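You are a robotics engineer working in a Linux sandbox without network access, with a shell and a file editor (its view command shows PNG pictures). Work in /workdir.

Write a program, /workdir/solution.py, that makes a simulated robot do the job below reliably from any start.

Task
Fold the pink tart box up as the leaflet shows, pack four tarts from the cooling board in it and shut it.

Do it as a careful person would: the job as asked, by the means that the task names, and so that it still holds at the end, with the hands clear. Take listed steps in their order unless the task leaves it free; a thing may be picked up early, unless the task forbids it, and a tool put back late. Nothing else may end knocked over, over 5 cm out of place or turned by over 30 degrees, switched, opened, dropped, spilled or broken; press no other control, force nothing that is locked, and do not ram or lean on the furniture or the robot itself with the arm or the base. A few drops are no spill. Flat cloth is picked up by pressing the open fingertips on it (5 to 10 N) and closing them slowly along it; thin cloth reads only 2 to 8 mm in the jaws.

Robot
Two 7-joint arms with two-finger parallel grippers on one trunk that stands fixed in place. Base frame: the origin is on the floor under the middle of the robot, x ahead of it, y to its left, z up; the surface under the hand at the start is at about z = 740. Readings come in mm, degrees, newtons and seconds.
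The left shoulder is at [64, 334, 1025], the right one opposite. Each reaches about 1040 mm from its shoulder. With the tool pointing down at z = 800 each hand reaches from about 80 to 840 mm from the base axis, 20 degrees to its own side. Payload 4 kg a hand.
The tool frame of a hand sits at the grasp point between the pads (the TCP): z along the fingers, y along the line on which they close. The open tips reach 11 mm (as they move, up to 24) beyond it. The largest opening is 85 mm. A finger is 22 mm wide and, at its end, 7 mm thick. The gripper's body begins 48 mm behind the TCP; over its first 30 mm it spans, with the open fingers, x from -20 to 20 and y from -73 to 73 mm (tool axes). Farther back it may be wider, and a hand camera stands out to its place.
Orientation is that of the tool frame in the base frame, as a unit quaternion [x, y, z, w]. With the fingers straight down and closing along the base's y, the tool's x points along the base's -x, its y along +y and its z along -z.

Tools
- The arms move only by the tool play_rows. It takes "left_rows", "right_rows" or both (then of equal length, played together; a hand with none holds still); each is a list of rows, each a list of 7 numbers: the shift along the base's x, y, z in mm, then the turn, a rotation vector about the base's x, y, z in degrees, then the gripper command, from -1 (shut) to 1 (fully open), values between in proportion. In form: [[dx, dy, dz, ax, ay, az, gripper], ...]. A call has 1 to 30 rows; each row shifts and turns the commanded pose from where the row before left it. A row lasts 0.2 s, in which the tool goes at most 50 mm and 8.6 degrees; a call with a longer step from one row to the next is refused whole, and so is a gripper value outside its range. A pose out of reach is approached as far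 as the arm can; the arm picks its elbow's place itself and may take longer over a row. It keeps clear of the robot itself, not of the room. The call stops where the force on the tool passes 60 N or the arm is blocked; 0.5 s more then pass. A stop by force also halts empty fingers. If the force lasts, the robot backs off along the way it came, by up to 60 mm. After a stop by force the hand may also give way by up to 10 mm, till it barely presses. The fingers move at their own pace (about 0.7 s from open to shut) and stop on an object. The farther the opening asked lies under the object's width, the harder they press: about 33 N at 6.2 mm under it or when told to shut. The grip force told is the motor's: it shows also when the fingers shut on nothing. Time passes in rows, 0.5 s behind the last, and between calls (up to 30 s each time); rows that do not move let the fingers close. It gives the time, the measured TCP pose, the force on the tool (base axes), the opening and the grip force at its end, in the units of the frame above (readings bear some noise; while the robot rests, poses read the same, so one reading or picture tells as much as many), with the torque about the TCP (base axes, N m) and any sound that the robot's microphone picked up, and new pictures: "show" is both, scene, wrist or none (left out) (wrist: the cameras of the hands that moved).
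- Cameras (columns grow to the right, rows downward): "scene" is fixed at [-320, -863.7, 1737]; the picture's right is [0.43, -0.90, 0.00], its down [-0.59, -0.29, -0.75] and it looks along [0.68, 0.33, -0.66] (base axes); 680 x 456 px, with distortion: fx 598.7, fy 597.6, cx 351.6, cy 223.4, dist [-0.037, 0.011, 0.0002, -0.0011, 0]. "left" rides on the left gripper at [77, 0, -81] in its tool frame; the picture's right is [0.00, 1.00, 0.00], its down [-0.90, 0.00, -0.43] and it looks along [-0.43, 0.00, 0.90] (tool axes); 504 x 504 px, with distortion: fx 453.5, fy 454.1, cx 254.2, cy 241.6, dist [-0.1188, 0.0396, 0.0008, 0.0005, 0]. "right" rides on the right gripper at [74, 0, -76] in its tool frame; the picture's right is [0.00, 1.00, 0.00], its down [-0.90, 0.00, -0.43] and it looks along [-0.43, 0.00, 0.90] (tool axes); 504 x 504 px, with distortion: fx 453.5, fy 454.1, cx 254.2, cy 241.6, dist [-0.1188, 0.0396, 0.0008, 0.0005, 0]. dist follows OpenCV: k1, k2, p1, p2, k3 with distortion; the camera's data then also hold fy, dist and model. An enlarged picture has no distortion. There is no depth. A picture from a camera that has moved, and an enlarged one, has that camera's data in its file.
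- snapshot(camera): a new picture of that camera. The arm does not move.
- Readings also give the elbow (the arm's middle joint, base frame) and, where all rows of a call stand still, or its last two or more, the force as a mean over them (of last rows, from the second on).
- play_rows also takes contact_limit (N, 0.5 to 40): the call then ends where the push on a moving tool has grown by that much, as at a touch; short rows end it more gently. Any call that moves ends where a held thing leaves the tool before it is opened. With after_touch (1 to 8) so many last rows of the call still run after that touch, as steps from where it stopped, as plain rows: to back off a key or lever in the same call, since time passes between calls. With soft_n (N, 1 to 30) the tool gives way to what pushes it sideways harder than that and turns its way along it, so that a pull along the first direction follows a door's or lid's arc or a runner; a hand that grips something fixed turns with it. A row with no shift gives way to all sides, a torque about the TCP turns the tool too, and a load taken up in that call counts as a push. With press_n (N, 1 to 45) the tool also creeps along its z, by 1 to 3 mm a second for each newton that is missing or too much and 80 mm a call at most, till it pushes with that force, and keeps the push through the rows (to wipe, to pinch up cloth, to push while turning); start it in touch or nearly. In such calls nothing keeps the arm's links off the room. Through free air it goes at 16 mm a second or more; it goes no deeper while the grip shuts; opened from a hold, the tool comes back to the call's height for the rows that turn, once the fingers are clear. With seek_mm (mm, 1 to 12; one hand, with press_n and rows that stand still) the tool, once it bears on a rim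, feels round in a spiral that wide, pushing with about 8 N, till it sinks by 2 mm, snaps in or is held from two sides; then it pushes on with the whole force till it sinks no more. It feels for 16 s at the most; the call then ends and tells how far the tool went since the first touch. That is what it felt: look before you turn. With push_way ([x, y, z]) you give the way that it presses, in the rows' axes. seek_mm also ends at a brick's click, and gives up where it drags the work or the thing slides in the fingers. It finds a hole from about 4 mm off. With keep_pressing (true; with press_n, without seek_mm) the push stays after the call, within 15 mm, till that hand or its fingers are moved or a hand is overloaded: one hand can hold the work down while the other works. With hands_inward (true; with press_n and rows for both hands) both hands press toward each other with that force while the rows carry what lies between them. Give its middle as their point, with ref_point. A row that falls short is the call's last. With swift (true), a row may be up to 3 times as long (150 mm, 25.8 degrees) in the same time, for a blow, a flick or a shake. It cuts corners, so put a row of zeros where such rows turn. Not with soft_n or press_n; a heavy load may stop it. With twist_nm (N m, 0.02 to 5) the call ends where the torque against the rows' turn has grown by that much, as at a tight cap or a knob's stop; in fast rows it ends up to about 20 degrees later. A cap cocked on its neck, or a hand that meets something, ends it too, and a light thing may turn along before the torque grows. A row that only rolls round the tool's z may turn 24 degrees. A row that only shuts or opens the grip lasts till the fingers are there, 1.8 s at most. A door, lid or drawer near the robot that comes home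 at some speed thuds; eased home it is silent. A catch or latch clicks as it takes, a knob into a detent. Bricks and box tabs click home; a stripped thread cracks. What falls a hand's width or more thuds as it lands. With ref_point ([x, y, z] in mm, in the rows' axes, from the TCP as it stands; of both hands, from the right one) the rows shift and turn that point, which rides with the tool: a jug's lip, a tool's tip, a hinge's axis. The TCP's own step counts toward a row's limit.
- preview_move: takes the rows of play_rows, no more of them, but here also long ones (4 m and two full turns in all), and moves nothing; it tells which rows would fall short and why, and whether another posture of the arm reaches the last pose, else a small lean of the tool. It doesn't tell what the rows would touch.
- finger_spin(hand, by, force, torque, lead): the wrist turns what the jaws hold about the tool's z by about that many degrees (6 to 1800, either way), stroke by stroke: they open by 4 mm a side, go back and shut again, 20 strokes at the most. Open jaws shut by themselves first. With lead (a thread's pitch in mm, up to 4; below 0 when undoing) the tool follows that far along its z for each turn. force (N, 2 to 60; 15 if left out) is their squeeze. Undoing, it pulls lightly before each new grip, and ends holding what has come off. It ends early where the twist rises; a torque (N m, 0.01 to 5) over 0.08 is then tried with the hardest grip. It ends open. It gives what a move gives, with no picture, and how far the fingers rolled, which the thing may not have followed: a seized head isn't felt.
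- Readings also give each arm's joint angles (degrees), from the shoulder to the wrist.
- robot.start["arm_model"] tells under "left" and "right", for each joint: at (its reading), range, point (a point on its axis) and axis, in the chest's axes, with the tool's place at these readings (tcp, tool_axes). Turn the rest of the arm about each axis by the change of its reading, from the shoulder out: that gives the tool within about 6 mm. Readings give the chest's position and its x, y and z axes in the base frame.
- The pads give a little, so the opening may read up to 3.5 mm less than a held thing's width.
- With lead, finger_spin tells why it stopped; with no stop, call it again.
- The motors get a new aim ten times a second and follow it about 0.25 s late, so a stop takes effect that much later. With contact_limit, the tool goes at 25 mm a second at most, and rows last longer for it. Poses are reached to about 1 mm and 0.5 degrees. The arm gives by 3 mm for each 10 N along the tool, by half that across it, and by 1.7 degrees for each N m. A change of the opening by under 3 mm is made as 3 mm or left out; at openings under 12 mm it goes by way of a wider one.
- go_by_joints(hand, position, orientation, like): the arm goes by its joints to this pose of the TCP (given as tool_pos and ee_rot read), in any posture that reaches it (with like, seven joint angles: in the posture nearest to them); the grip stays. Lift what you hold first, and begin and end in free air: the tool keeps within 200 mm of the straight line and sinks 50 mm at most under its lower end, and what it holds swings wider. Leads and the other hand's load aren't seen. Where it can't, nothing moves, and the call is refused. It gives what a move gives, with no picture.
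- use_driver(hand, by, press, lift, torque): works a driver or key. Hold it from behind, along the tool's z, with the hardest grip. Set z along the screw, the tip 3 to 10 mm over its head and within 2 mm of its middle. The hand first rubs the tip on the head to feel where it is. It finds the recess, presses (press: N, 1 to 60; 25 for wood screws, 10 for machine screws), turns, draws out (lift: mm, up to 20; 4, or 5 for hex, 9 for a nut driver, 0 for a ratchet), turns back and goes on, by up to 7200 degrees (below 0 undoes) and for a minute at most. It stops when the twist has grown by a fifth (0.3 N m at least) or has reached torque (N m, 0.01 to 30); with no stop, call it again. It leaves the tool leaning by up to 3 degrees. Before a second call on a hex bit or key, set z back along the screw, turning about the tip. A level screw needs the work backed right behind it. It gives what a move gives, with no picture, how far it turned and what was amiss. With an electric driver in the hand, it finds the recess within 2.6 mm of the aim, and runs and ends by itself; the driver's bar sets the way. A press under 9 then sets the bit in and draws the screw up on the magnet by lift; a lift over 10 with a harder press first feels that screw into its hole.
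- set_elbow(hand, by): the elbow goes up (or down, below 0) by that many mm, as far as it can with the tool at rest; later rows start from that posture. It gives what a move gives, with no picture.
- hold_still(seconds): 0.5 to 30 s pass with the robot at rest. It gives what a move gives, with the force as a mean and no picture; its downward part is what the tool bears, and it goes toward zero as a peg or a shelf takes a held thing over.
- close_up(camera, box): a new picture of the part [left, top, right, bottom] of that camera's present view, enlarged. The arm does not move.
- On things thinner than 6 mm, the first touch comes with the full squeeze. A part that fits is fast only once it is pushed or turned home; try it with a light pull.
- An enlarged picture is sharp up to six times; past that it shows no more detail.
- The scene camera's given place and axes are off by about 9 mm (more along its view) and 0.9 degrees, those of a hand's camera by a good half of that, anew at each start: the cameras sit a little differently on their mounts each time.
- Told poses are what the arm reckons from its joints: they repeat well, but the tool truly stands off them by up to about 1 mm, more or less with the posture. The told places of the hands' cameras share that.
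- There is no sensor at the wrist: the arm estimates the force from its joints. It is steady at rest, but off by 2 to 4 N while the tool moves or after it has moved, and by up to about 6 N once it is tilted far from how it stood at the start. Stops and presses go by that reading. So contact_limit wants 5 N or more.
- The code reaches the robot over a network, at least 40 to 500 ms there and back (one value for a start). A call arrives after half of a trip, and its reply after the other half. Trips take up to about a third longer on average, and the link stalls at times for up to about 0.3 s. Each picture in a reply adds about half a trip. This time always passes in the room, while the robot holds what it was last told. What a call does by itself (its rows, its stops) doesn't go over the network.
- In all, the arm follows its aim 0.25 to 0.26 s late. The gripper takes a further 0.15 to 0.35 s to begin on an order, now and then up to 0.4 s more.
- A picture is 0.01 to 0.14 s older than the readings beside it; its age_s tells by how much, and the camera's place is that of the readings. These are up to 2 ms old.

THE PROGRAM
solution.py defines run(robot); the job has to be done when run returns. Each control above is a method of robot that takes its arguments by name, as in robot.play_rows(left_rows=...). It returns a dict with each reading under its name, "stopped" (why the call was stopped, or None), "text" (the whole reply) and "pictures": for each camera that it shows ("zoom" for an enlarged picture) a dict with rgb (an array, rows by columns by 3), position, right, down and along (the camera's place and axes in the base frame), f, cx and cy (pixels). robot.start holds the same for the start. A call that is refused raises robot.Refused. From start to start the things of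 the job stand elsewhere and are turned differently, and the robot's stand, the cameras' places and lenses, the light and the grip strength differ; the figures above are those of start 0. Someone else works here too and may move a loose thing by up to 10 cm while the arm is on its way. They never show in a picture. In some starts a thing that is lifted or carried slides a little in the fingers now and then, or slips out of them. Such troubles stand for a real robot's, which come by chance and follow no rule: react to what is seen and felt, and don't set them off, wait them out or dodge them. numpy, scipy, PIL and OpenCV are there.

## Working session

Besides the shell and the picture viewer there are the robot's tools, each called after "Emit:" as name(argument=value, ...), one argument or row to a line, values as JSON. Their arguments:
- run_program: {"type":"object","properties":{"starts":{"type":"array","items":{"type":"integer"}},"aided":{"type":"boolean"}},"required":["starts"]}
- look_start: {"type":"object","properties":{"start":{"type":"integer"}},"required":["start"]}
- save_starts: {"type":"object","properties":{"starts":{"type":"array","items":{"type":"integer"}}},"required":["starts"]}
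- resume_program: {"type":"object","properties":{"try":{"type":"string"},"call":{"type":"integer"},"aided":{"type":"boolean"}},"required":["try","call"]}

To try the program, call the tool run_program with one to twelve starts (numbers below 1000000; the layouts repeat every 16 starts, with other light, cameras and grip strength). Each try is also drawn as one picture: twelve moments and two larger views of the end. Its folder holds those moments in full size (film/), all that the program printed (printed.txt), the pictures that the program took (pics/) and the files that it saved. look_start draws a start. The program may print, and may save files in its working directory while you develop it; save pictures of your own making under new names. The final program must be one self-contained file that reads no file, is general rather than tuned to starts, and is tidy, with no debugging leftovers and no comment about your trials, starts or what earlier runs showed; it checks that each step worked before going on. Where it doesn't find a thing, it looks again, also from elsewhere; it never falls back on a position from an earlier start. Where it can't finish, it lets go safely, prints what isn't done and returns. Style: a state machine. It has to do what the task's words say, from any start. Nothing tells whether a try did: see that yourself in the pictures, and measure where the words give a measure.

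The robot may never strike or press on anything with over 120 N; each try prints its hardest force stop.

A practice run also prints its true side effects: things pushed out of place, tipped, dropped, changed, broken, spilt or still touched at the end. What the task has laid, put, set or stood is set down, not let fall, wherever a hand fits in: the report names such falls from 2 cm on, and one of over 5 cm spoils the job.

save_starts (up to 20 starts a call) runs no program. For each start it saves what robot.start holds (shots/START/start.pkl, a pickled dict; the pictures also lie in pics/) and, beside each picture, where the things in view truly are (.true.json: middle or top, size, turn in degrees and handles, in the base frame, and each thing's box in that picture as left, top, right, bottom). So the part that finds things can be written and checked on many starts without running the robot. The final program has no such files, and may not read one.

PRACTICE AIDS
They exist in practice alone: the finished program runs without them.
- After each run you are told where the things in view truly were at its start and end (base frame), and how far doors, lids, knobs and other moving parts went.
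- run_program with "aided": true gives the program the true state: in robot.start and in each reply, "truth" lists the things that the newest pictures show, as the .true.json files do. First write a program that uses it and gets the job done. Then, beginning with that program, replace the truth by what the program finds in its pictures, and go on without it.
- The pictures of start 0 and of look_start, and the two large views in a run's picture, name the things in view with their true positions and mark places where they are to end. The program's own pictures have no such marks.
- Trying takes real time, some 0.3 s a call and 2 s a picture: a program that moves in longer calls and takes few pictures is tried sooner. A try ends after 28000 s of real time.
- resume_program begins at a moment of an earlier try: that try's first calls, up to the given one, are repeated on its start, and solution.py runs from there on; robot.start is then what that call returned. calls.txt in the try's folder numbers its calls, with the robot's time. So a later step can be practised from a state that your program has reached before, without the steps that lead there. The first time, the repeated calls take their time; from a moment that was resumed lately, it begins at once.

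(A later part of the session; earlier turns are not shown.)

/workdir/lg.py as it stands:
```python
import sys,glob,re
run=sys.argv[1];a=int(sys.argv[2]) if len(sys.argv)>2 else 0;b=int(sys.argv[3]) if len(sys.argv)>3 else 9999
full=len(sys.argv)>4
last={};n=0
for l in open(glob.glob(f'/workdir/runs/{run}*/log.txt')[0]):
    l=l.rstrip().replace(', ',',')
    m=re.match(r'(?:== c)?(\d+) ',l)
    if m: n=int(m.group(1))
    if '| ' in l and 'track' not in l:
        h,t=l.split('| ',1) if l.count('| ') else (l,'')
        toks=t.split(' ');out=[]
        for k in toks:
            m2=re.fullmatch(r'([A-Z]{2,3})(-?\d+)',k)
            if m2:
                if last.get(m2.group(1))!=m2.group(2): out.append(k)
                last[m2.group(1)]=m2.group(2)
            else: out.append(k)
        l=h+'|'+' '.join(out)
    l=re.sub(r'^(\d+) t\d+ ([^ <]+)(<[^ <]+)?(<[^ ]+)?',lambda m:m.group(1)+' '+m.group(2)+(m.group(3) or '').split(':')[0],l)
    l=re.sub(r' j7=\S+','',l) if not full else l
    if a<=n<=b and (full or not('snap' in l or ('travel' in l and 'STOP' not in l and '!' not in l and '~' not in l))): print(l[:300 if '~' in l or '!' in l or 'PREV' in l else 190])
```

```bash
cd /workdir && python lg.py 065_start18 0 100 full | cut -c1-260 | head -130
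```

```text
== c0 t0 find_box err[645.0,78.0,0.0] -175.0   |
1 lift_elbow:796<travel L0 tip[445.9,310.1,294.5] F[0.9,-0.1,0.4] w85.1g0.1 j7=-30/16/-42/93/11/76/166,el691 |box[645.0,78.0] -175.0  !left hand out of reach,approached as far as the arm can: row 1
2 travel:761<stand_aside L20 tip[302.4,148.8,298.3] F[0.5,1.4,0.9] w85.1g0.1 j7=-34/-25/-43/121/-29/62/38,el665 |box[645.0,78.0] -175.0
3 find_box:1454 snap scene |box[645.0,78.0] -175.0
== c3 t6 survey err[6.6,-6.5,0.0] 1.0   |
4 travel:761<picture_of R21 tip[53.8,82.5,356.3] F[1.2,-0.8,2.5] w85.1g0.0 j7=46/26/29/69/-18/63/12,el661 |box[6.6,-6.5] 1.0
5 picture_of:1053<survey snap right |box[6.6,-6.5] 1.0
6 travel:761<survey R8 tip[20.4,54.7,53.2] F[1.6,-1.2,-0.4] w0.0g22.7 j7=41/63/31/48/-28/75/-14,el474 |box[2.6,-10.5] 1.0
7 touches:721<survey R30 tip[20.0,54.2,2.3] F[1.3,-0.9,0.5] w0.0g19.0 j7=41/66/29/50/-28/69/-13,el451 |box[1.6,-10.4] 1.0  STOP stopped in row 21 (right hand): the force on the tool changed 
8 touches:721<survey R14 tip[20.0,54.4,2.3] F[1.9,-0.6,0.8] w0.0g18.9 j7=41/66/29/50/-28/69/-14,el451 |box[1.6,-10.4] 1.0  STOP stopped in row 4 (right hand): the force on the tool changed b
9 touches:721<survey R14 tip[19.9,54.3,2.3] F[1.3,-0.9,0.8] w0.0g19.5 j7=41/66/29/50/-28/69/-14,el451 |box[1.6,-10.4] 1.0  STOP stopped in row 4 (right hand): the force on the tool changed b
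10 touches:721<survey R14 tip[19.0,54.3,2.4] F[1.0,-1.5,0.7] w0.0g18.8 j7=41/66/29/51/-28/68/-13,el454 |box[0.6,-10.3] 1.0  STOP stopped in row 4 (right hand): the force on the tool changed 
11 touches:721<survey R14 tip[19.4,54.4,2.4] F[1.1,-1.9,1.2] w0.0g18.7 j7=41/66/28/51/-28/68/-13,el454 |box[1.6,-10.4] 1.0  STOP stopped in row 4 (right hand): the force on the tool changed 
12 probe:1150<survey R1 tip[20.0,55.2,10.7] F[0.1,-0.5,0.2] w0.0g23.0 j7=41/65/28/51/-28/69/-13,el459 |box[1.6,-10.4] 1.0
13 probe:1152<survey R3 tip[19.3,54.6,1.9] F[1.4,-0.4,4.1] w0.0g19.1 j7=41/66/28/51/-28/68/-13,el454 |box[0.6,-10.3] 1.0
14 rise:805<survey R3 tip[20.0,54.1,93.6] F[0.0,-1.4,-0.5] w0.0g24.0 j7=40/60/29/46/-25/78/-16,el492 |box[0.6,-10.3] 1.0
15 travel:761<picture_of R15 tip[22.4,29.9,195.1] F[0.9,-2.7,0.9] w85.1g0.0 j7=21/48/-2/58/-23/66/97,el568 |box[0.6,-10.3] 1.0
16 picture_of:1053<survey snap right |box[0.6,-10.3] 1.0
17 travel:761<picture_of R9 tip[80.1,-132.5,332.0] F[-0.9,-2.2,1.0] w85.1g0.1 j7=56/37/21/57/-18/58/10,el620 |box[0.6,-10.3] 1.0
18 picture_of:1053<survey snap right |box[0.6,-10.3] 1.0
19 travel:761<picture_of R10 tip[65.7,264.8,335.9] F[0.8,-1.6,0.7] w85.1g0.0 j7=38/17/34/87/-15/54/13,el687 |box[0.6,-10.3] 1.0
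20 picture_of:1053<survey snap right |box[0.6,-10.3] 1.0
21 lift_elbow:796<travel R0 tip[65.5,264.5,335.8] F[1.0,-1.5,0.7] w85.1g0.0 j7=38/17/34/87/-15/54/13,el687 |box[0.6,-10.3] 1.0  !right hand out of reach,approached as far as the arm can: row 1
22 travel:761<picture_of R10 tip[17.0,88.3,196.3] F[0.1,-0.3,-0.4] w85.1g0.2 j7=58/58/53/50/-18/79/-72,el505 |box[0.6,-10.3] 1.0
23 picture_of:1053<survey snap right |box[0.6,-10.3] 1.0
== c23 t51 place_box err[-0.3,0.5,1.2] -0.2  edge 135,158 |
24 lift_elbow:796<travel R0 tip[18.4,99.0,196.6] F[1.6,-0.5,-0.3] w85.1g0.0 j7=47/52/18/50/11/78/-87,el542 |box[-0.3,0.5] -0.2  !right hand out of reach,approached as far as the arm can: row 1
25 travel:761<picture_of R12 tip[23.0,67.7,287.1] F[0.4,-0.6,0.2] w85.1g0.0 j7=24/32/-12/70/8/54/-4,el641 |box[-0.3,0.5] -0.2
26 picture_of:1053<place_box snap right |box[-0.3,0.5] -0.2
   track True 0.81 0.1s err[-0.3,0.8,1.2] -0.2  | est
27 travel:761<place_box R7 tip[-142.7,8.8,76.3] F[-0.1,-0.8,1.1] w0.0g23.7 j7=26/61/-8/56/11/29/-5,el489 |box[-0.3,0.8] -0.2
28 probe:1150<touch_table R2 tip[-142.4,8.9,15.2] F[0.8,-1.6,3.6] w0.0g23.9 j7=26/66/-6/57/11/22/-6,el457 |box[-0.3,0.8] -0.2
29 probe:1152<touch_table R3 tip[-142.8,8.6,6.9] F[2.9,-0.7,5.8] w0.0g23.6 j7=27/67/-6/57/11/22/-6,el452 |box[-0.3,0.8] -0.2
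30 place_box:1495 R1 tip[-142.9,8.5,6.9] F[1.0,-1.6,3.3] w0.0g23.3 j7=27/67/-6/57/11/22/-6,el451 |box[-0.3,0.8] -0.2
31 place_box:1496 R18 tip[-22.7,64.7,6.8] F[-1.7,-1.5,4.0] w0.0g23.1 j7=28/53/-1/92/11/-1/-9,el538 |box[110.9,19.8] 1.8
32 place_box:1497 R3 tip[-32.0,61.2,75.4] F[1.0,-0.4,1.0] w0.0g23.7 j7=26/47/-4/89/11/9/-8,el573 |box[110.9,19.8] 1.8
33 travel:761<picture_of R7 tip[22.6,67.5,286.6] F[1.3,-0.2,0.9] w85.1g0.1 j7=21/17/-14/95/6/44/-5,el688 |box[5.9,-20.8] 6.5
34 picture_of:1053<place_box snap right |box[5.9,-20.8] 6.5
   track True 0.80 0.1s err[-0.0,0.7,1.2] -0.5  | est
35 travel:761<place_box R8 tip[-132.1,231.3,73.2] F[0.4,-1.7,0.5] w0.0g23.4 j7=6/49/-12/74/6/44/16,el560 |box[-0.0,0.7] -0.5
36 probe:1150<touch_table R2 tip[-130.9,230.5,11.7] F[-0.5,-1.3,1.6] w0.0g23.4 j7=6/54/-11/77/7/36/15,el532 |box[-0.0,0.7] -0.5
37 probe:1152<touch_table R3 tip[-131.1,230.0,3.2] F[1.5,-0.2,4.9] w0.0g23.5 j7=6/55/-11/77/7/35/15,el528 |box[-0.0,0.7] -0.5
38 place_box:1495 R1 tip[-131.2,230.1,3.2] F[0.5,-0.3,2.4] w0.0g23.4 j7=6/55/-11/77/7/35/15,el528 |box[-0.0,0.7] -0.5
39 place_box:1496 R7 tip[-87.6,250.5,3.4] F[-1.0,-0.8,3.6] w0.0g24.0 j7=4/51/-12/88/7/28/16,el553 |box[8.0,0.6] -5.5
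40 place_box:1497 R3 tip[-96.4,247.2,72.3] F[0.5,-1.0,-0.2] w0.0g23.3 j7=4/45/-13/83/6/38/16,el583 |box[8.0,0.6] -5.5
41 travel:761<picture_of R8 tip[22.1,68.3,286.8] F[1.4,-0.5,0.6] w85.1g0.1 j7=22/17/-15/94/6/44/-4,el687 |box[5.4,-2.8] 1.4
42 picture_of:1053<place_box snap right |box[5.4,-2.8] 1.4
   track True 0.81 0.1s err[0.4,1.1,1.2] 0.2  | est
43 travel:761<place_box R8 tip[141.2,-53.7,69.1] F[0.6,-1.6,-0.5] w0.0g21.6 j7=84/55/60/85/-50/69/-14,el519 |box[0.4,1.1] 0.2  ~HANDS 4 row6 [0,0,-285] [75,0,-78] ~ARMS -17
44 place_box:1495 R2 tip[140.8,-54.1,68.2] F[1.2,-0.7,-0.5] w0.0g21.6 j7=84/56/60/85/-50/69/-14,el519 |box[0.4,1.1] 0.2  ~ARMS -18 !right hand out of reach,approached as far as the arm can: row 1 (row 1: the arm would meet the other arm; short by 37.0 mm and 0
FAILURE place_box the right arm stopped: out of reach
45 withdraw:1783<recover R4 tip[140.6,-54.1,69.9] F[0.7,-0.7,-0.5] w0.0g21.5 j7=84/55/60/85/-50/69/-14,el519 |box[0.4,1.1] 0.2  ~HANDS -3 row1 [0,0,-285] [75,0,-78] ~ARMS -17 !right hand out of reach,approached as far as the arm can: row 1 (row 1: the arm woul
46 rise:805<park R2 tip[140.7,-54.0,69.7] F[0.9,-0.7,-0.6] w0.0g21.8 j7=84/55/60/85/-50/69/-14,el519 |box[0.4,1.1] 0.2  ~HANDS -2 row1 [0,0,-285] [75,0,-78] ~ARMS -17 !right hand out of reach,approached as far as the arm can: row 1 (row 1: the arm would meet t
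47 lift_elbow:796<travel L0 tip[224.6,-106.9,299.5] F[-1.4,-1.2,0.3] w85.1g0.0 j7=-17/-20/-35/121/-20/57/27,el680 |box[0.4,1.1] 0.2  !left hand out of reach,approached as far as the arm can: row 1
48 travel:761<park L8 tip[224.6,-106.9,299.6] F[-1.4,-1.2,0.3] w85.1g0.0 j7=-17/-20/-35/121/-20/57/27,el680 |box[0.4,1.1] 0.2  ~HANDS -18 row4 [75,0,-78] [0,0,-210] ~ARMS -17 !left hand out of reach,approached as far as the arm can: row 1 (row 1: the arm would
49 travel:761<park L8 tip[224.6,-106.9,299.6] F[-1.4,-1.1,0.3] w85.1g0.0 j7=-17/-20/-35/121/-20/57/27,el680 |box[0.4,1.1] 0.2  ~HANDS -18 row4 [75,0,-78] [0,0,-210] ~ARMS -17 !left hand out of reach,approached as far as the arm can: row 1 (row 1: the arm would
50 travel:761<park L8 tip[224.6,-106.9,299.6] F[-1.5,-1.1,0.4] w85.1g0.0 j7=-17/-20/-35/121/-20/57/27,el680 |box[0.4,1.1] 0.2  ~HANDS -18 row4 [75,0,-78] [0,0,-210] ~ARMS -17 !left hand out of reach,approached as far as the arm can: row 1 (row 1: the arm would
== c50 t108 find_box err[0.4,1.1,1.2] 0.2  edge 25,33 |
51 find_box:1454 snap scene |box[0.4,1.1] 0.2
== c51 t108 place_box err[1.7,-4.1,1.2] -2.0  edge 22,40 |
52 lift_elbow:796<travel R0 tip[139.8,-64.5,69.7] F[0.7,-0.9,-0.6] w0.0g21.7 j7=84/55/60/85/-50/69/-14,el519 |box[1.7,-4.1] -2.0  !right hand out of reach,approached as far as the arm can: row 1
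53 travel:761<picture_of R8 tip[23.4,69.1,286.0] F[2.2,-0.7,0.2] w84.8g0.1 j7=79/25/66/96/-38/53/33,el663 |box[1.7,-4.1] -2.0
54 picture_of:1053<place_box snap right |box[1.7,-4.1] -2.0
   track True 0.83 0.1s err[0.5,0.8,1.2] 0.2  | est
55 lift_elbow:796<travel R0 tip[19.4,74.4,285.7] F[0.8,-1.5,-0.4] w84.8g0.0 j7=48/16/19/95/-10/44/9,el688 |box[0.5,0.8] 0.2  !right hand out of reach,approached as far as the arm can: row 1
56 travel:761<place_box R8 tip[112.7,-61.5,115.7] F[1.8,-0.4,-0.4] w0.0g22.6 j7=64/40/21/84/-14/54/-31,el607 |box[0.5,0.8] 0.2  ~HANDS -5 row5 [0,0,-285] [75,0,-78] ~ARMS 16 !right hand out of reach,approached as far as the arm can: row 6 (row 6: the arm would
57 travel:761<place_box R3 tip[112.6,-61.2,116.1] F[1.9,-0.5,-0.4] w0.0g22.3 j7=64/40/21/84/-14/54/-31,el607 |box[0.5,0.8] 0.2  ~HANDS -7 row0 [0,0,-285] [75,0,-78] ~ARMS 17 !right hand out of reach,approached as far as the arm can: row 1 (row 1: the arm would
58 travel:761<place_box R3 tip[112.6,-61.2,116.0] F[1.8,-0.5,-0.4] w0.0g22.4 j7=64/40/21/84/-14/54/-31,el607 |box[0.5,0.8] 0.2  ~HANDS -7 row0 [0,0,-285] [75,0,-78] ~ARMS 17 !right hand out of reach,approached as far as the arm can: row 1 (row 1: the arm would
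FAILURE place_box the right arm stopped: out of reach
59 rise:805<withdraw R3 tip[112.5,-61.0,175.9] F[0.7,-1.4,-0.2] w0.0g22.9 j7=64/36/22/79/-13/62/-32,el625 |box[0.5,0.8] 0.2  ~HANDS 6 row0 [0,0,-260] [75,0,-78] ~ARMS 49
60 travel:761<park R9 tip[-19.9,235.7,244.7] F[0.6,-2.0,-0.6] w0.0g22.6 j7=31/31/26/74/-13/78/-4,el643 |box[0.5,0.8] 0.2
61 lift_elbow:796<travel L0 tip[224.7,-107.2,299.6] F[-0.6,-1.0,-0.2] w85.1g0.2 j7=-6/-17/-29/121/-16/55/20,el685 |box[0.5,0.8] 0.2  !left hand out of reach,approached as far as the arm can: row 1
62 travel:761<park L8 tip[183.2,-71.1,141.0] F[-1.0,-0.7,0.6] w85.1g0.1 j7=-62/-40/-107/135/-5/14/-63,el604 |box[0.5,0.8] 0.2
63 straighten:790<park L0 tip[183.2,-71.5,140.4] F[-1.7,-0.9,1.7] w85.1g0.1 j7=70/21/-2/136/-109/-43/34,el677 |box[0.5,0.8] 0.2
== c63 t141 find_box err[0.5,0.8,1.2] 0.2  edge 26,33 |
65 travel:761<approach L8 tip[224.3,-105.4,300.2] F[-0.7,-0.8,0.7] w85.1g0.1 j7=76/-18/27/122/-166/-55/162,el685 |box[0.5,0.8] 0.2
66 find_box:1454 snap scene |box[0.5,0.8] 0.2
== c66 t145 place_box err[1.7,-4.1,1.2] -2.0  edge 22,40 |
67 travel:761<picture_of R7 tip[23.1,68.1,286.2] F[0.5,1.2,0.9] w85.1g0.1 j7=45/16/15/95/-8/45/7,el688 |box[1.7,-4.1] -2.0
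68 picture_of:1053<place_box snap right |box[1.7,-4.1] -2.0
   track True 0.81 0.1s err[0.5,1.3,1.2] 0.2  | est
69 travel:761<place_box R8 tip[110.6,-58.5,118.3] F[2.2,-2.1,0.5] w0.0g22.1 j7=63/39/20/84/-13/54/-31,el609 |box[0.5,1.3] 0.2  ~HANDS -6 row5 [0,0,-285] [75,0,-78] ~ARMS 18 !right hand out of reach,approached as far as the arm can: row 6 (row 6: the arm would 
70 travel:761<place_box R3 tip[110.4,-58.4,118.9] F[2.2,-2.1,0.6] w0.0g21.6 j7=63/39/20/84/-13/54/-31,el610 |box[0.5,1.3] 0.2  ~HANDS -7 row0 [0,0,-285] [75,0,-78] ~ARMS 19 !right hand out of reach,approached as far as the arm can: row 1 (row 1: the arm would 
71 travel:761<place_box R3 tip[110.4,-58.4,118.8] F[2.2,-2.1,0.7] w0.0g22.1 j7=63/39/20/84/-13/54/-31,el610 |box[0.5,1.3] 0.2  ~HANDS -7 row0 [0,0,-285] [75,0,-78] ~ARMS 19 !right hand out of reach,approached as far as the arm can: row 1 (row 1: the arm would 
FAILURE place_box the right arm stopped: out of reach
72 rise:805<withdraw R3 tip[111.5,-57.9,176.2] F[-0.3,-1.0,0.1] w0.0g22.7 j7=63/35/20/79/-12/62/-32,el627 |box[0.5,1.3] 0.2  ~HANDS 7 row0 [0,0,-260] [75,0,-78]
73 travel:761<park R9 tip[-20.9,235.1,244.7] F[1.3,-0.4,-0.6] w0.0g22.4 j7=30/31/25/73/-13/78/-4,el643 |box[0.5,1.3] 0.2
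74 travel:761<park L8 tip[182.2,-71.7,140.7] F[-1.2,-0.8,1.4] w85.1g0.1 j7=83/22/14/137/-112/-38/36,el676 |box[0.5,1.3] 0.2
== c74 t163 find_box err[0.5,1.3,1.2] 0.2  edge 25,33 |
76 travel:761<approach L8 tip[224.9,-105.3,299.1] F[-0.9,0.5,0.2] w85.1g0.1 j7=92/-22/36/123/-158/-57/153,el677 |box[0.5,1.3] 0.2
77 find_box:1454 snap scene |box[0.5,1.3] 0.2
== c77 t167 place_box err[1.7,-4.1,1.2] -2.0  edge 22,40 |
78 travel:761<picture_of R7 tip[22.6,68.0,286.5] F[0.4,-0.2,-0.5] w84.8g0.1 j7=45/16/14/95/-7/44/6,el688 |box[1.7,-4.1] -2.0
79 picture_of:1053<place_box snap right |box[1.7,-4.1] -2.0
   track True 0.82 0.1s err[0.5,1.0,1.2] 0.2  | est
80 travel:761<place_box R8 tip[132.7,-45.4,83.9] F[-0.2,-2.3,0.3] w0.0g21.6 j7=63/42/19/86/-15/53/-36,el599 |box[0.5,1.0] 0.2  ~HANDS 3 row6 [0,0,-285] [75,0,-78] ~ARMS 6 !right hand out of reach,approached as far as the arm can: row 7 (row 7: the arm would me
81 travel:761<place_box R2 tip[132.4,-45.3,84.3] F[-0.1,-2.2,0.2] w0.0g21.5 j7=63/41/19/86/-15/53/-36,el599 |box[0.5,1.0] 0.2  ~HANDS 3 row0 [0,0,-285] [75,0,-78] ~ARMS 6 !right hand out of reach,approached as far as the arm can: row 1 (row 1: the arm would me
82 travel:761<place_box R2 tip[132.5,-45.3,84.2] F[-0.1,-2.2,0.2] w0.0g20.8 j7=63/41/19/86/-15/53/-36,el599 |box[0.5,1.0] 0.2  ~HANDS 3 row0 [0,0,-285] [75,0,-78] ~ARMS 6 !right hand out of reach,approached as far as the arm can: row 1 (row 1: the arm would me
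FAILURE place_box the right arm stopped: out of reach
83 withdraw:1783<recover R4 tip[132.4,-45.4,85.2] F[-0.5,-2.0,0.1] w0.0g21.5 j7=63/41/19/86/-15/53/-36,el599 |box[0.5,1.0] 0.2  ~HANDS 3 row0 [0,0,-285] [75,0,-78] ~ARMS 6 !right hand out of reach,approached as far as the arm can: row 1 (row 1: the arm would m
84 rise:805<park R2 tip[132.4,-45.4,85.1] F[-0.5,-2.0,0.2] w0.0g21.4 j7=63/41/19/86/-15/53/-36,el599 |box[0.5,1.0] 0.2  ~HANDS 4 row1 [0,0,-285] [75,0,-78] ~ARMS 6 !right hand out of reach,approached as far as the arm can: row 1 (row 1: the arm would meet the 
85 lift_elbow:796<travel L0 tip[224.8,-105.4,299.2] F[-0.7,0.3,0.1] w85.1g0.0 j7=81/-19/30/122/-163/-55/160,el683 |box[0.5,1.0] 0.2  !left hand out of reach,approached as far as the arm can: row 1
86 travel:761<park L8 tip[224.9,-105.4,299.2] F[-0.8,0.3,0.1] w85.1g0.1 j7=81/-19/30/122/-163/-56/160,el683 |box[0.5,1.0] 0.2  ~HANDS -9 row4 [75,0,-78] [0,0,-185] ~ARMS 6 !left hand out of reach,approached as far as the arm can: row 1 (row 1: the arm would me
87 travel:761<park L8 tip[224.9,-105.5,299.2] F[-0.9,0.3,0.1] w85.1g0.0 j7=81/-19/30/122/-163/-56/160,el683 |box[0.5,1.0] 0.2  ~HANDS -9 row4 [75,0,-78] [0,0,-185] ~ARMS 6 !left hand out of reach,approached as far as the arm can: row 1 (row 1: the arm would me
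88 travel:761<park L8 tip[224.9,-105.5,299.2] F[-0.8,0.2,0.2] w85.1g0.1 j7=81/-19/30/122/-163/-56/160,el683 |box[0.5,1.0] 0.2  ~HANDS -9 row4 [75,0,-78] [0,0,-185] ~ARMS 6 !left hand out of reach,approached as far as the arm can: row 1 (row 1: the arm would me
```

```bash
cd /workdir && cat src/c_arm.py
```

```text
# --------------------------------------------------------------------------------- the hands

TIP = 24.4
UPPER_ARM, FOREARM, WRIST = 421.0, 314.0, 309.0
NEAREST, FARTHEST = 290.0, 690.0
COLUMN, LINK = 165.0, 150.0
WIDE = 85.0
Pose = namedtuple('Pose', 'position axes opening', defaults=(None, None, None))
PAUSE = Pose()

TIP_CORNERS = np.array([(x, y, TIP) for x in (-11, 11) for y in (-8, 8)])
FINGER_SKIN = np.array(
    [(x, side * np.interp(back, (0, 37, 51, 88), (8, 13, 30, 62)), TIP - back)
     for back in np.arange(0, 60, 0.5) for x in (-11, 11) for side in (-1, 1)]
    + [(x, y, TIP) for x in np.linspace(-11, 11, 23) for y in (-8, 8)]
    + [(x, y, TIP) for x in (-11, 11) for y in np.linspace(-8, 8, 17)])


def tip_length(opening):
    """How far the fingertips reach beyond the TCP at this opening."""
    return np.sqrt(57.5 ** 2 - (opening / 2 - 5.7) ** 2) - 32.8


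def tool(tilt=0.0, toward=0.0, camera=None):
    """Tool axes pointing down, the wrist leaning by tilt toward a heading. The camera is on the
    upper side unless its heading is given."""
    c, s = cos_sin(tilt)
    z = -(heading(toward) * s + UP * c)
    x = heading(toward + 180 if camera is None else camera)
    x = unit(x - z * (x @ z))
    return np.stack([x, np.cross(z, x), z], 1)


def lowest_point(axes):
    """From the TCP to the middle of the lowest part of the shut fingertips."""
    corners = TIP_CORNERS @ axes.T
    weights = np.exp(5 * (corners[:, 2].min() - corners[:, 2]))
    return weights @ corners / weights.sum()


def jaws(upper, lower, x, lean):
    """The pose that sets the two fingertips' corners at these (y, z) places of the plane at x,
    with the wrist leaning toward +x."""
    upper, lower = vec(x, *upper), vec(x, *lower)
    opening = np.linalg.norm(upper - lower)
    ahead = np.cross(upper - lower, (1, 0, 0)) / opening
    c, s = cos_sin(lean)
    z, camera = ahead * c - vec(s, 0, 0), -ahead * s - vec(c, 0, 0)
    axes = np.stack([camera, np.cross(z, camera), z], 1)
    return Pose((upper + lower) / 2 - axes @ vec(-11, 0, tip_length(opening)), axes, opening)


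class Crease:
    """A panel that turns about a hinge point from the direction out toward the direction inward.
    No part of it lies beyond length, above top or past right."""

    def __init__(self, hinge, out, inward, length, top=np.inf, right=np.inf):
        self.hinge, self.out, self.inward = vec(*hinge), vec(*out), vec(*inward)
        self.length, self.limits = length, vec(right, np.inf, top)

    def directions(self, angle):
        c, s = cos_sin(angle)
        return c * self.out + s * self.inward, c * self.inward - s * self.out

    def touch(self, axes, angle, radius):
        """The pose in which the shut fingers lie against the outer face at this fold angle."""
        along, normal = self.directions(angle)
        axis = np.cross(along, normal)
        corners = TIP_CORNERS @ axes.T
        weights = np.exp(corners @ normal / 2)
        position = (along * (radius - weights @ corners @ along / weights.sum())
                    - axis * (axes[:, 2] @ axis) * TIP)
        skin = position + FINGER_SKIN @ axes.T
        skin = skin[(skin @ along <= self.length) & (skin + self.hinge <= self.limits).all(1)]
        return Pose(self.hinge + position - normal * ((skin @ normal).max() + CARD / 2), axes)

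    def angle_at(self, pose):
        """The fold angle to which the shut fingers push the panel in this pose."""
        skin = pose.position + FINGER_SKIN @ pose.axes.T - self.hinge
        u, v = skin @ self.out, skin @ self.inward
        radii = np.maximum(np.hypot(u, v), CARD)
        angles = np.degrees(np.arctan2(v, u) + np.arcsin(CARD / 2 / radii))
        return angles[radii <= self.length].max(initial=0)


def shifted(pose, *shift):
    return pose._replace(position=pose.position + shift)


def backed(pose, distance):
    return pose._replace(position=pose.position - pose.axes[:, 2] * distance)


def in_base(frame, pose):
    return pose._replace(position=frame.to_base(pose.position), axes=frame.axes @ pose.axes)


class Arm:
    """One arm. Its poses are given in a level frame of the caller's choice."""

    def __init__(self, robot, readings, side):
        self.robot, self.readings, self.side = robot, readings, side
        model, chest = readings['arm_model'][side], np.array(readings['chest axes'], float)
        self.shoulder = readings['chest position'] + vec(*model['point'][1]) @ chest
        self.roll_sense = np.sign(vec(*model['axis'][6]) @ model['tool_axes'][2])
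        self.opening = min(self.read('width'), WIDE)
        self.other, self.holding, self.clicks = None, None, 0
        self.settle()

    def read(self, name):
        return self.readings[f'{self.side}_{name}']

    def pose(self, frame=BASE):
        """The measured pose."""
        axes = Rotation.from_quat(self.read('ee_rot')).as_matrix()
        return Pose(frame.from_base(self.read('tool_pos')), frame.axes.T @ axes, self.read('width'))

    def force(self, frame):
        return vec(*self.read('force')) @ frame.axes

    def settle(self):
        """Count further rows from the measured pose; right only in free air or after a stop."""
        self.position, self.axes, _ = self.pose()

    def note(self, reply):
        self.readings.update(reply)
        self.clicks += ''.join(re.findall('heard:.*', reply['text'])).count('click')
        return reply

    def wait(self, seconds):
        self.note(self.robot.hold_still(seconds=seconds))

    def links(self):
        """Points along the upper arm and the forearm."""
        elbow, wrist = vec(*self.read('elbow')), backed(self.pose(), WRIST).position
        return np.vstack([np.linspace(self.shoulder, elbow, 12), np.linspace(elbow, wrist, 9)])

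    def strain(self, frame, poses, farthest=FARTHEST):
        """By how much the wrist would be too near to the shoulder, too far from it, or too near to
        the other arm: to its column, and to its links while it holds the card."""
        wrists = frame.to_base([backed(pose, WRIST).position for pose in poses])
        spans = np.linalg.norm(wrists - self.shoulder, axis=1)
        lacks = [0, NEAREST - spans.min(), spans.max() - farthest,
                 COLUMN - np.linalg.norm((wrists - self.other.shoulder)[:, :2], axis=1).min()]
        if self.other.holding:
            lacks.append(LINK - np.linalg.norm(wrists[:, None] - self.other.links(), axis=2).min())
        return max(lacks)

    def homeward(self, frame, point):
        """The heading from a point toward the shoulder."""
        return bearing(frame.from_base(self.shoulder) - point)

    def stance(self, frame, points, tilts, headings, camera=None):
        """Tool axes with which the fingertips reach all these points. The tilts and the headings
        of the lean are each given as (wanted, least, most)."""
        def cost(lean):
            axes = tool(*lean, camera)
            poses = [backed(Pose(vec(*point), axes), TIP) for point in points]
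            return (abs(lean[0] - tilts[0]) + 0.4 * abs(lean[1] - headings[0])
                    + 3 * self.strain(frame, poses))

        leans = itertools.product(np.arange(tilts[1], tilts[2] + 1, 2),
                                  np.arange(headings[1], headings[2] + 1, 5))
        return tool(*min([(tilts[0], headings[0]), *leans], key=cost), camera)

    def rows_to(self, goals):
        """The rows that lead from the commanded pose through these base frame poses."""
        starts = [Pose(self.position, self.axes), *goals]
        rows = [[*(goal.position - start.position), *turn_vector(goal.axes @ start.axes.T),
                 np.clip(goal.opening / 42.6 - 1, -1, 1)] for start, goal in zip(starts, goals)]
        return {self.side + '_rows': np.array(rows).tolist()}

    def move(self, frame, way, step=45.0, swing=8.0, **options):
        """Go through these poses in straight rows. Returns whether a touch ended the move."""
        self.holding = None
        goals, (position, axes, opening) = [], (self.position, self.axes, self.opening)
        for pose in way:
            shift = np.zeros(3) if pose.position is None else frame.to_base(pose.position) - position
            spin = np.zeros(3) if pose.axes is None else turn_vector(frame.axes @ pose.axes @ axes.T)
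            opening = opening if pose.opening is None else pose.opening
            count = int(max(np.linalg.norm(shift) / step, np.linalg.norm(spin) / swing) - 1e-6) + 1
            goals += [Pose(position + shift * k / count, turn(spin * k / count) @ axes, opening)
                      for k in range(1, count + 1)]
            position, axes, _ = goals[-1]
        rows, done = self.rows_to(goals[:30]), min(len(goals), 30)
        reply = self.note(self.robot.play_rows(**rows, **options))
        self.position, self.axes, self.opening = goals[done - 1]
        stop = reply['stopped'] or ''
        short = any('out of reach' in key for key in reply)
        if stop or short:
            self.settle()
        if 'left the tool' in stop:
            done = int(re.search(r'row (\d+)', stop).group(1))
        elif 'as much as was asked' in stop:
            return True
        elif stop or short:
            raise Failure(f'the {self.side} arm stopped: {stop or "out of reach"}')
        return bool(goals[done:]) and self.move(BASE, goals[done:], step, swing, **options)

    def touches(self, frame, pose, limit, step=45.0):
        """Go slowly to a pose and return whether something is in the way. A stop that leaves no
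        force behind is an error of the force estimate."""
        before = self.force(BASE)
        for _ in range(5):
            if not self.move(frame, [pose], step, contact_limit=limit):
                return False
            if np.linalg.norm(self.force(BASE) - before) > 0.55 * limit:
                break
        return True

    def roll_of(self, pose):
        """The tool's roll from where its camera faces away from the shoulder."""
        out = backed(pose, WRIST).position - self.shoulder
        across = np.cross(UP, out) @ pose.axes
        return np.degrees(np.arctan2(-across[0], -across[1]))

    def route(self, frame, goal):
        """Base frame poses from here to the goal that roll the way which keeps the last joint in
        its range, and that pass round the shoulder."""
        self.settle()
        start, end = Pose(self.position, self.axes), in_base(frame, goal)
        normal = np.cross(start.axes[:, 2], end.axes[:, 2])
        sine = np.linalg.norm(normal) + 1e-12
        tilt = normal / sine * np.degrees(np.arctan2(sine, start.axes[:, 2] @ end.axes[:, 2]))
        twist = turn_vector((turn(tilt) @ start.axes).T @ end.axes)[2]
        joint = self.roll_sense * self.read('joint angles')[6]
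        needed = self.roll_of(end) - joint - wrap(self.roll_of(start) - joint)
        twist = needed + wrap(twist - needed)
        shift = end.position - start.position
        count = int(max(np.hypot(twist, np.linalg.norm(tilt)) / 7.9, np.linalg.norm(shift) / 44)) + 1
        way = []
        for share in np.arange(1, count + 1) / count:
            pose = Pose(start.position + shift * share,
                        turn(tilt * share) @ start.axes @ turn(UP * twist * share), goal.opening)
            out = backed(pose, WRIST).position - self.shoulder
            lack = max(265 - np.linalg.norm(out), 0) * (share < 1)
            way.append(shifted(pose, *(unit(out * (1, 1, 0)) * lack)))
        return way

    def travel(self, frame, goal):
        """Go through free air."""
        self.lift_elbow()
        for attempt in range(3):
            try:
                self.move(BASE, self.route(frame, goal) + [PAUSE])
                return self.settle()
            except Failure as failure:
                if attempt == 2 or 'out of reach' not in str(failure):
                    raise

    def reaches(self, frame, way):
        """Whether the arm could travel to the first pose and go on through the others."""
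        goals = self.route(frame, way[0])[::-2][::-1] + [in_base(frame, pose) for pose in way[1:]]
        rows = self.rows_to([goal._replace(opening=self.opening) for goal in goals[:30]])
        return 'fall short' not in self.robot.preview_move(**rows)['text']

    def postures(self):
        """The two sets of joint angles that give the present pose with the elbow up."""
        pose = self.pose()
        out = backed(pose, WRIST).position - self.shoulder
        cosine = (out @ out - UPPER_ARM ** 2 - FOREARM ** 2) / (2 * UPPER_ARM * FOREARM)
        elbow = np.degrees(np.arccos(np.clip(cosine, -1, 1)))
        pitch = (bearing((out[2], np.hypot(*out[:2])))
                 - bearing(vec(UPPER_ARM, 0, 0) + FOREARM * heading(elbow)))
        forearm = turn(UP * bearing(out)) @ turn((0, pitch + elbow, 0))
        swivel, bend, roll = Rotation.from_matrix(forearm.T @ pose.axes).as_euler('ZYZ', degrees=True)
        upper = -bearing(out), pitch, 0, elbow
        return (vec(*upper, swivel, bend, wrap(roll + 180)), vec(*upper, wrap(swivel + 180), -bend, roll))

    def straighten(self, turn_over=False):
        """Change to the elbow-up posture with the wrist far from its limits, or turned over."""
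        now = vec(*self.read('joint angles'))[[4, 6]] * turn_over
        like = (max if turn_over else min)(self.postures(), key=lambda angles: np.abs(angles[[4, 6]] - now).max())
        self.note(self.robot.go_by_joints(hand=self.side, position=self.read('tool_pos'),
                                          orientation=self.read('ee_rot'), like=like.tolist()))
        self.settle()

    def lift_elbow(self):
        if 30 < abs(self.read('joint angles')[2]) < 120:
            self.note(self.robot.set_elbow(hand=self.side, by=400))
            self.settle()

    def rise(self, frame, height):
        """Lift the tool straight up to this height, if it is lower."""
        self.settle()
        here = self.pose(frame)
        if here.position[2] < height - 1:
            lift = height - here.position[2]
            self.move(frame, [shifted(Pose(here.position), 0, 0, dz) for dz in (min(8, lift), lift)])
            self.settle()

    def outline(self, whole):
        """Corners of boxes that enclose the fingers, or the whole hand, in the base frame."""
        position, axes, opening = self.pose()
        half, tip = opening / 2, tip_length(opening) + 2
        boxes = [((-13, 13), (sign * (half - 2), sign * (half + 15)), (tip - 45, tip))
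                 for sign in (-1, 1)]
        boxes += [((-20, 20), (sign * half, sign * 75), (-50, tip - 38)) for sign in (-1, 1)]
        if whole:
            boxes += [((-22, 22), (-75, 75), (-90, -35)), ((-60, 42), (-42, 42), (-170, -70)),
                      ((40, 92), (-20, 20), (-110, -62)), ((-50, 80), (-50, 50), (-230, -140))]
        return [np.array(list(itertools.product(*box)), float) @ axes.T + position for box in boxes]
```

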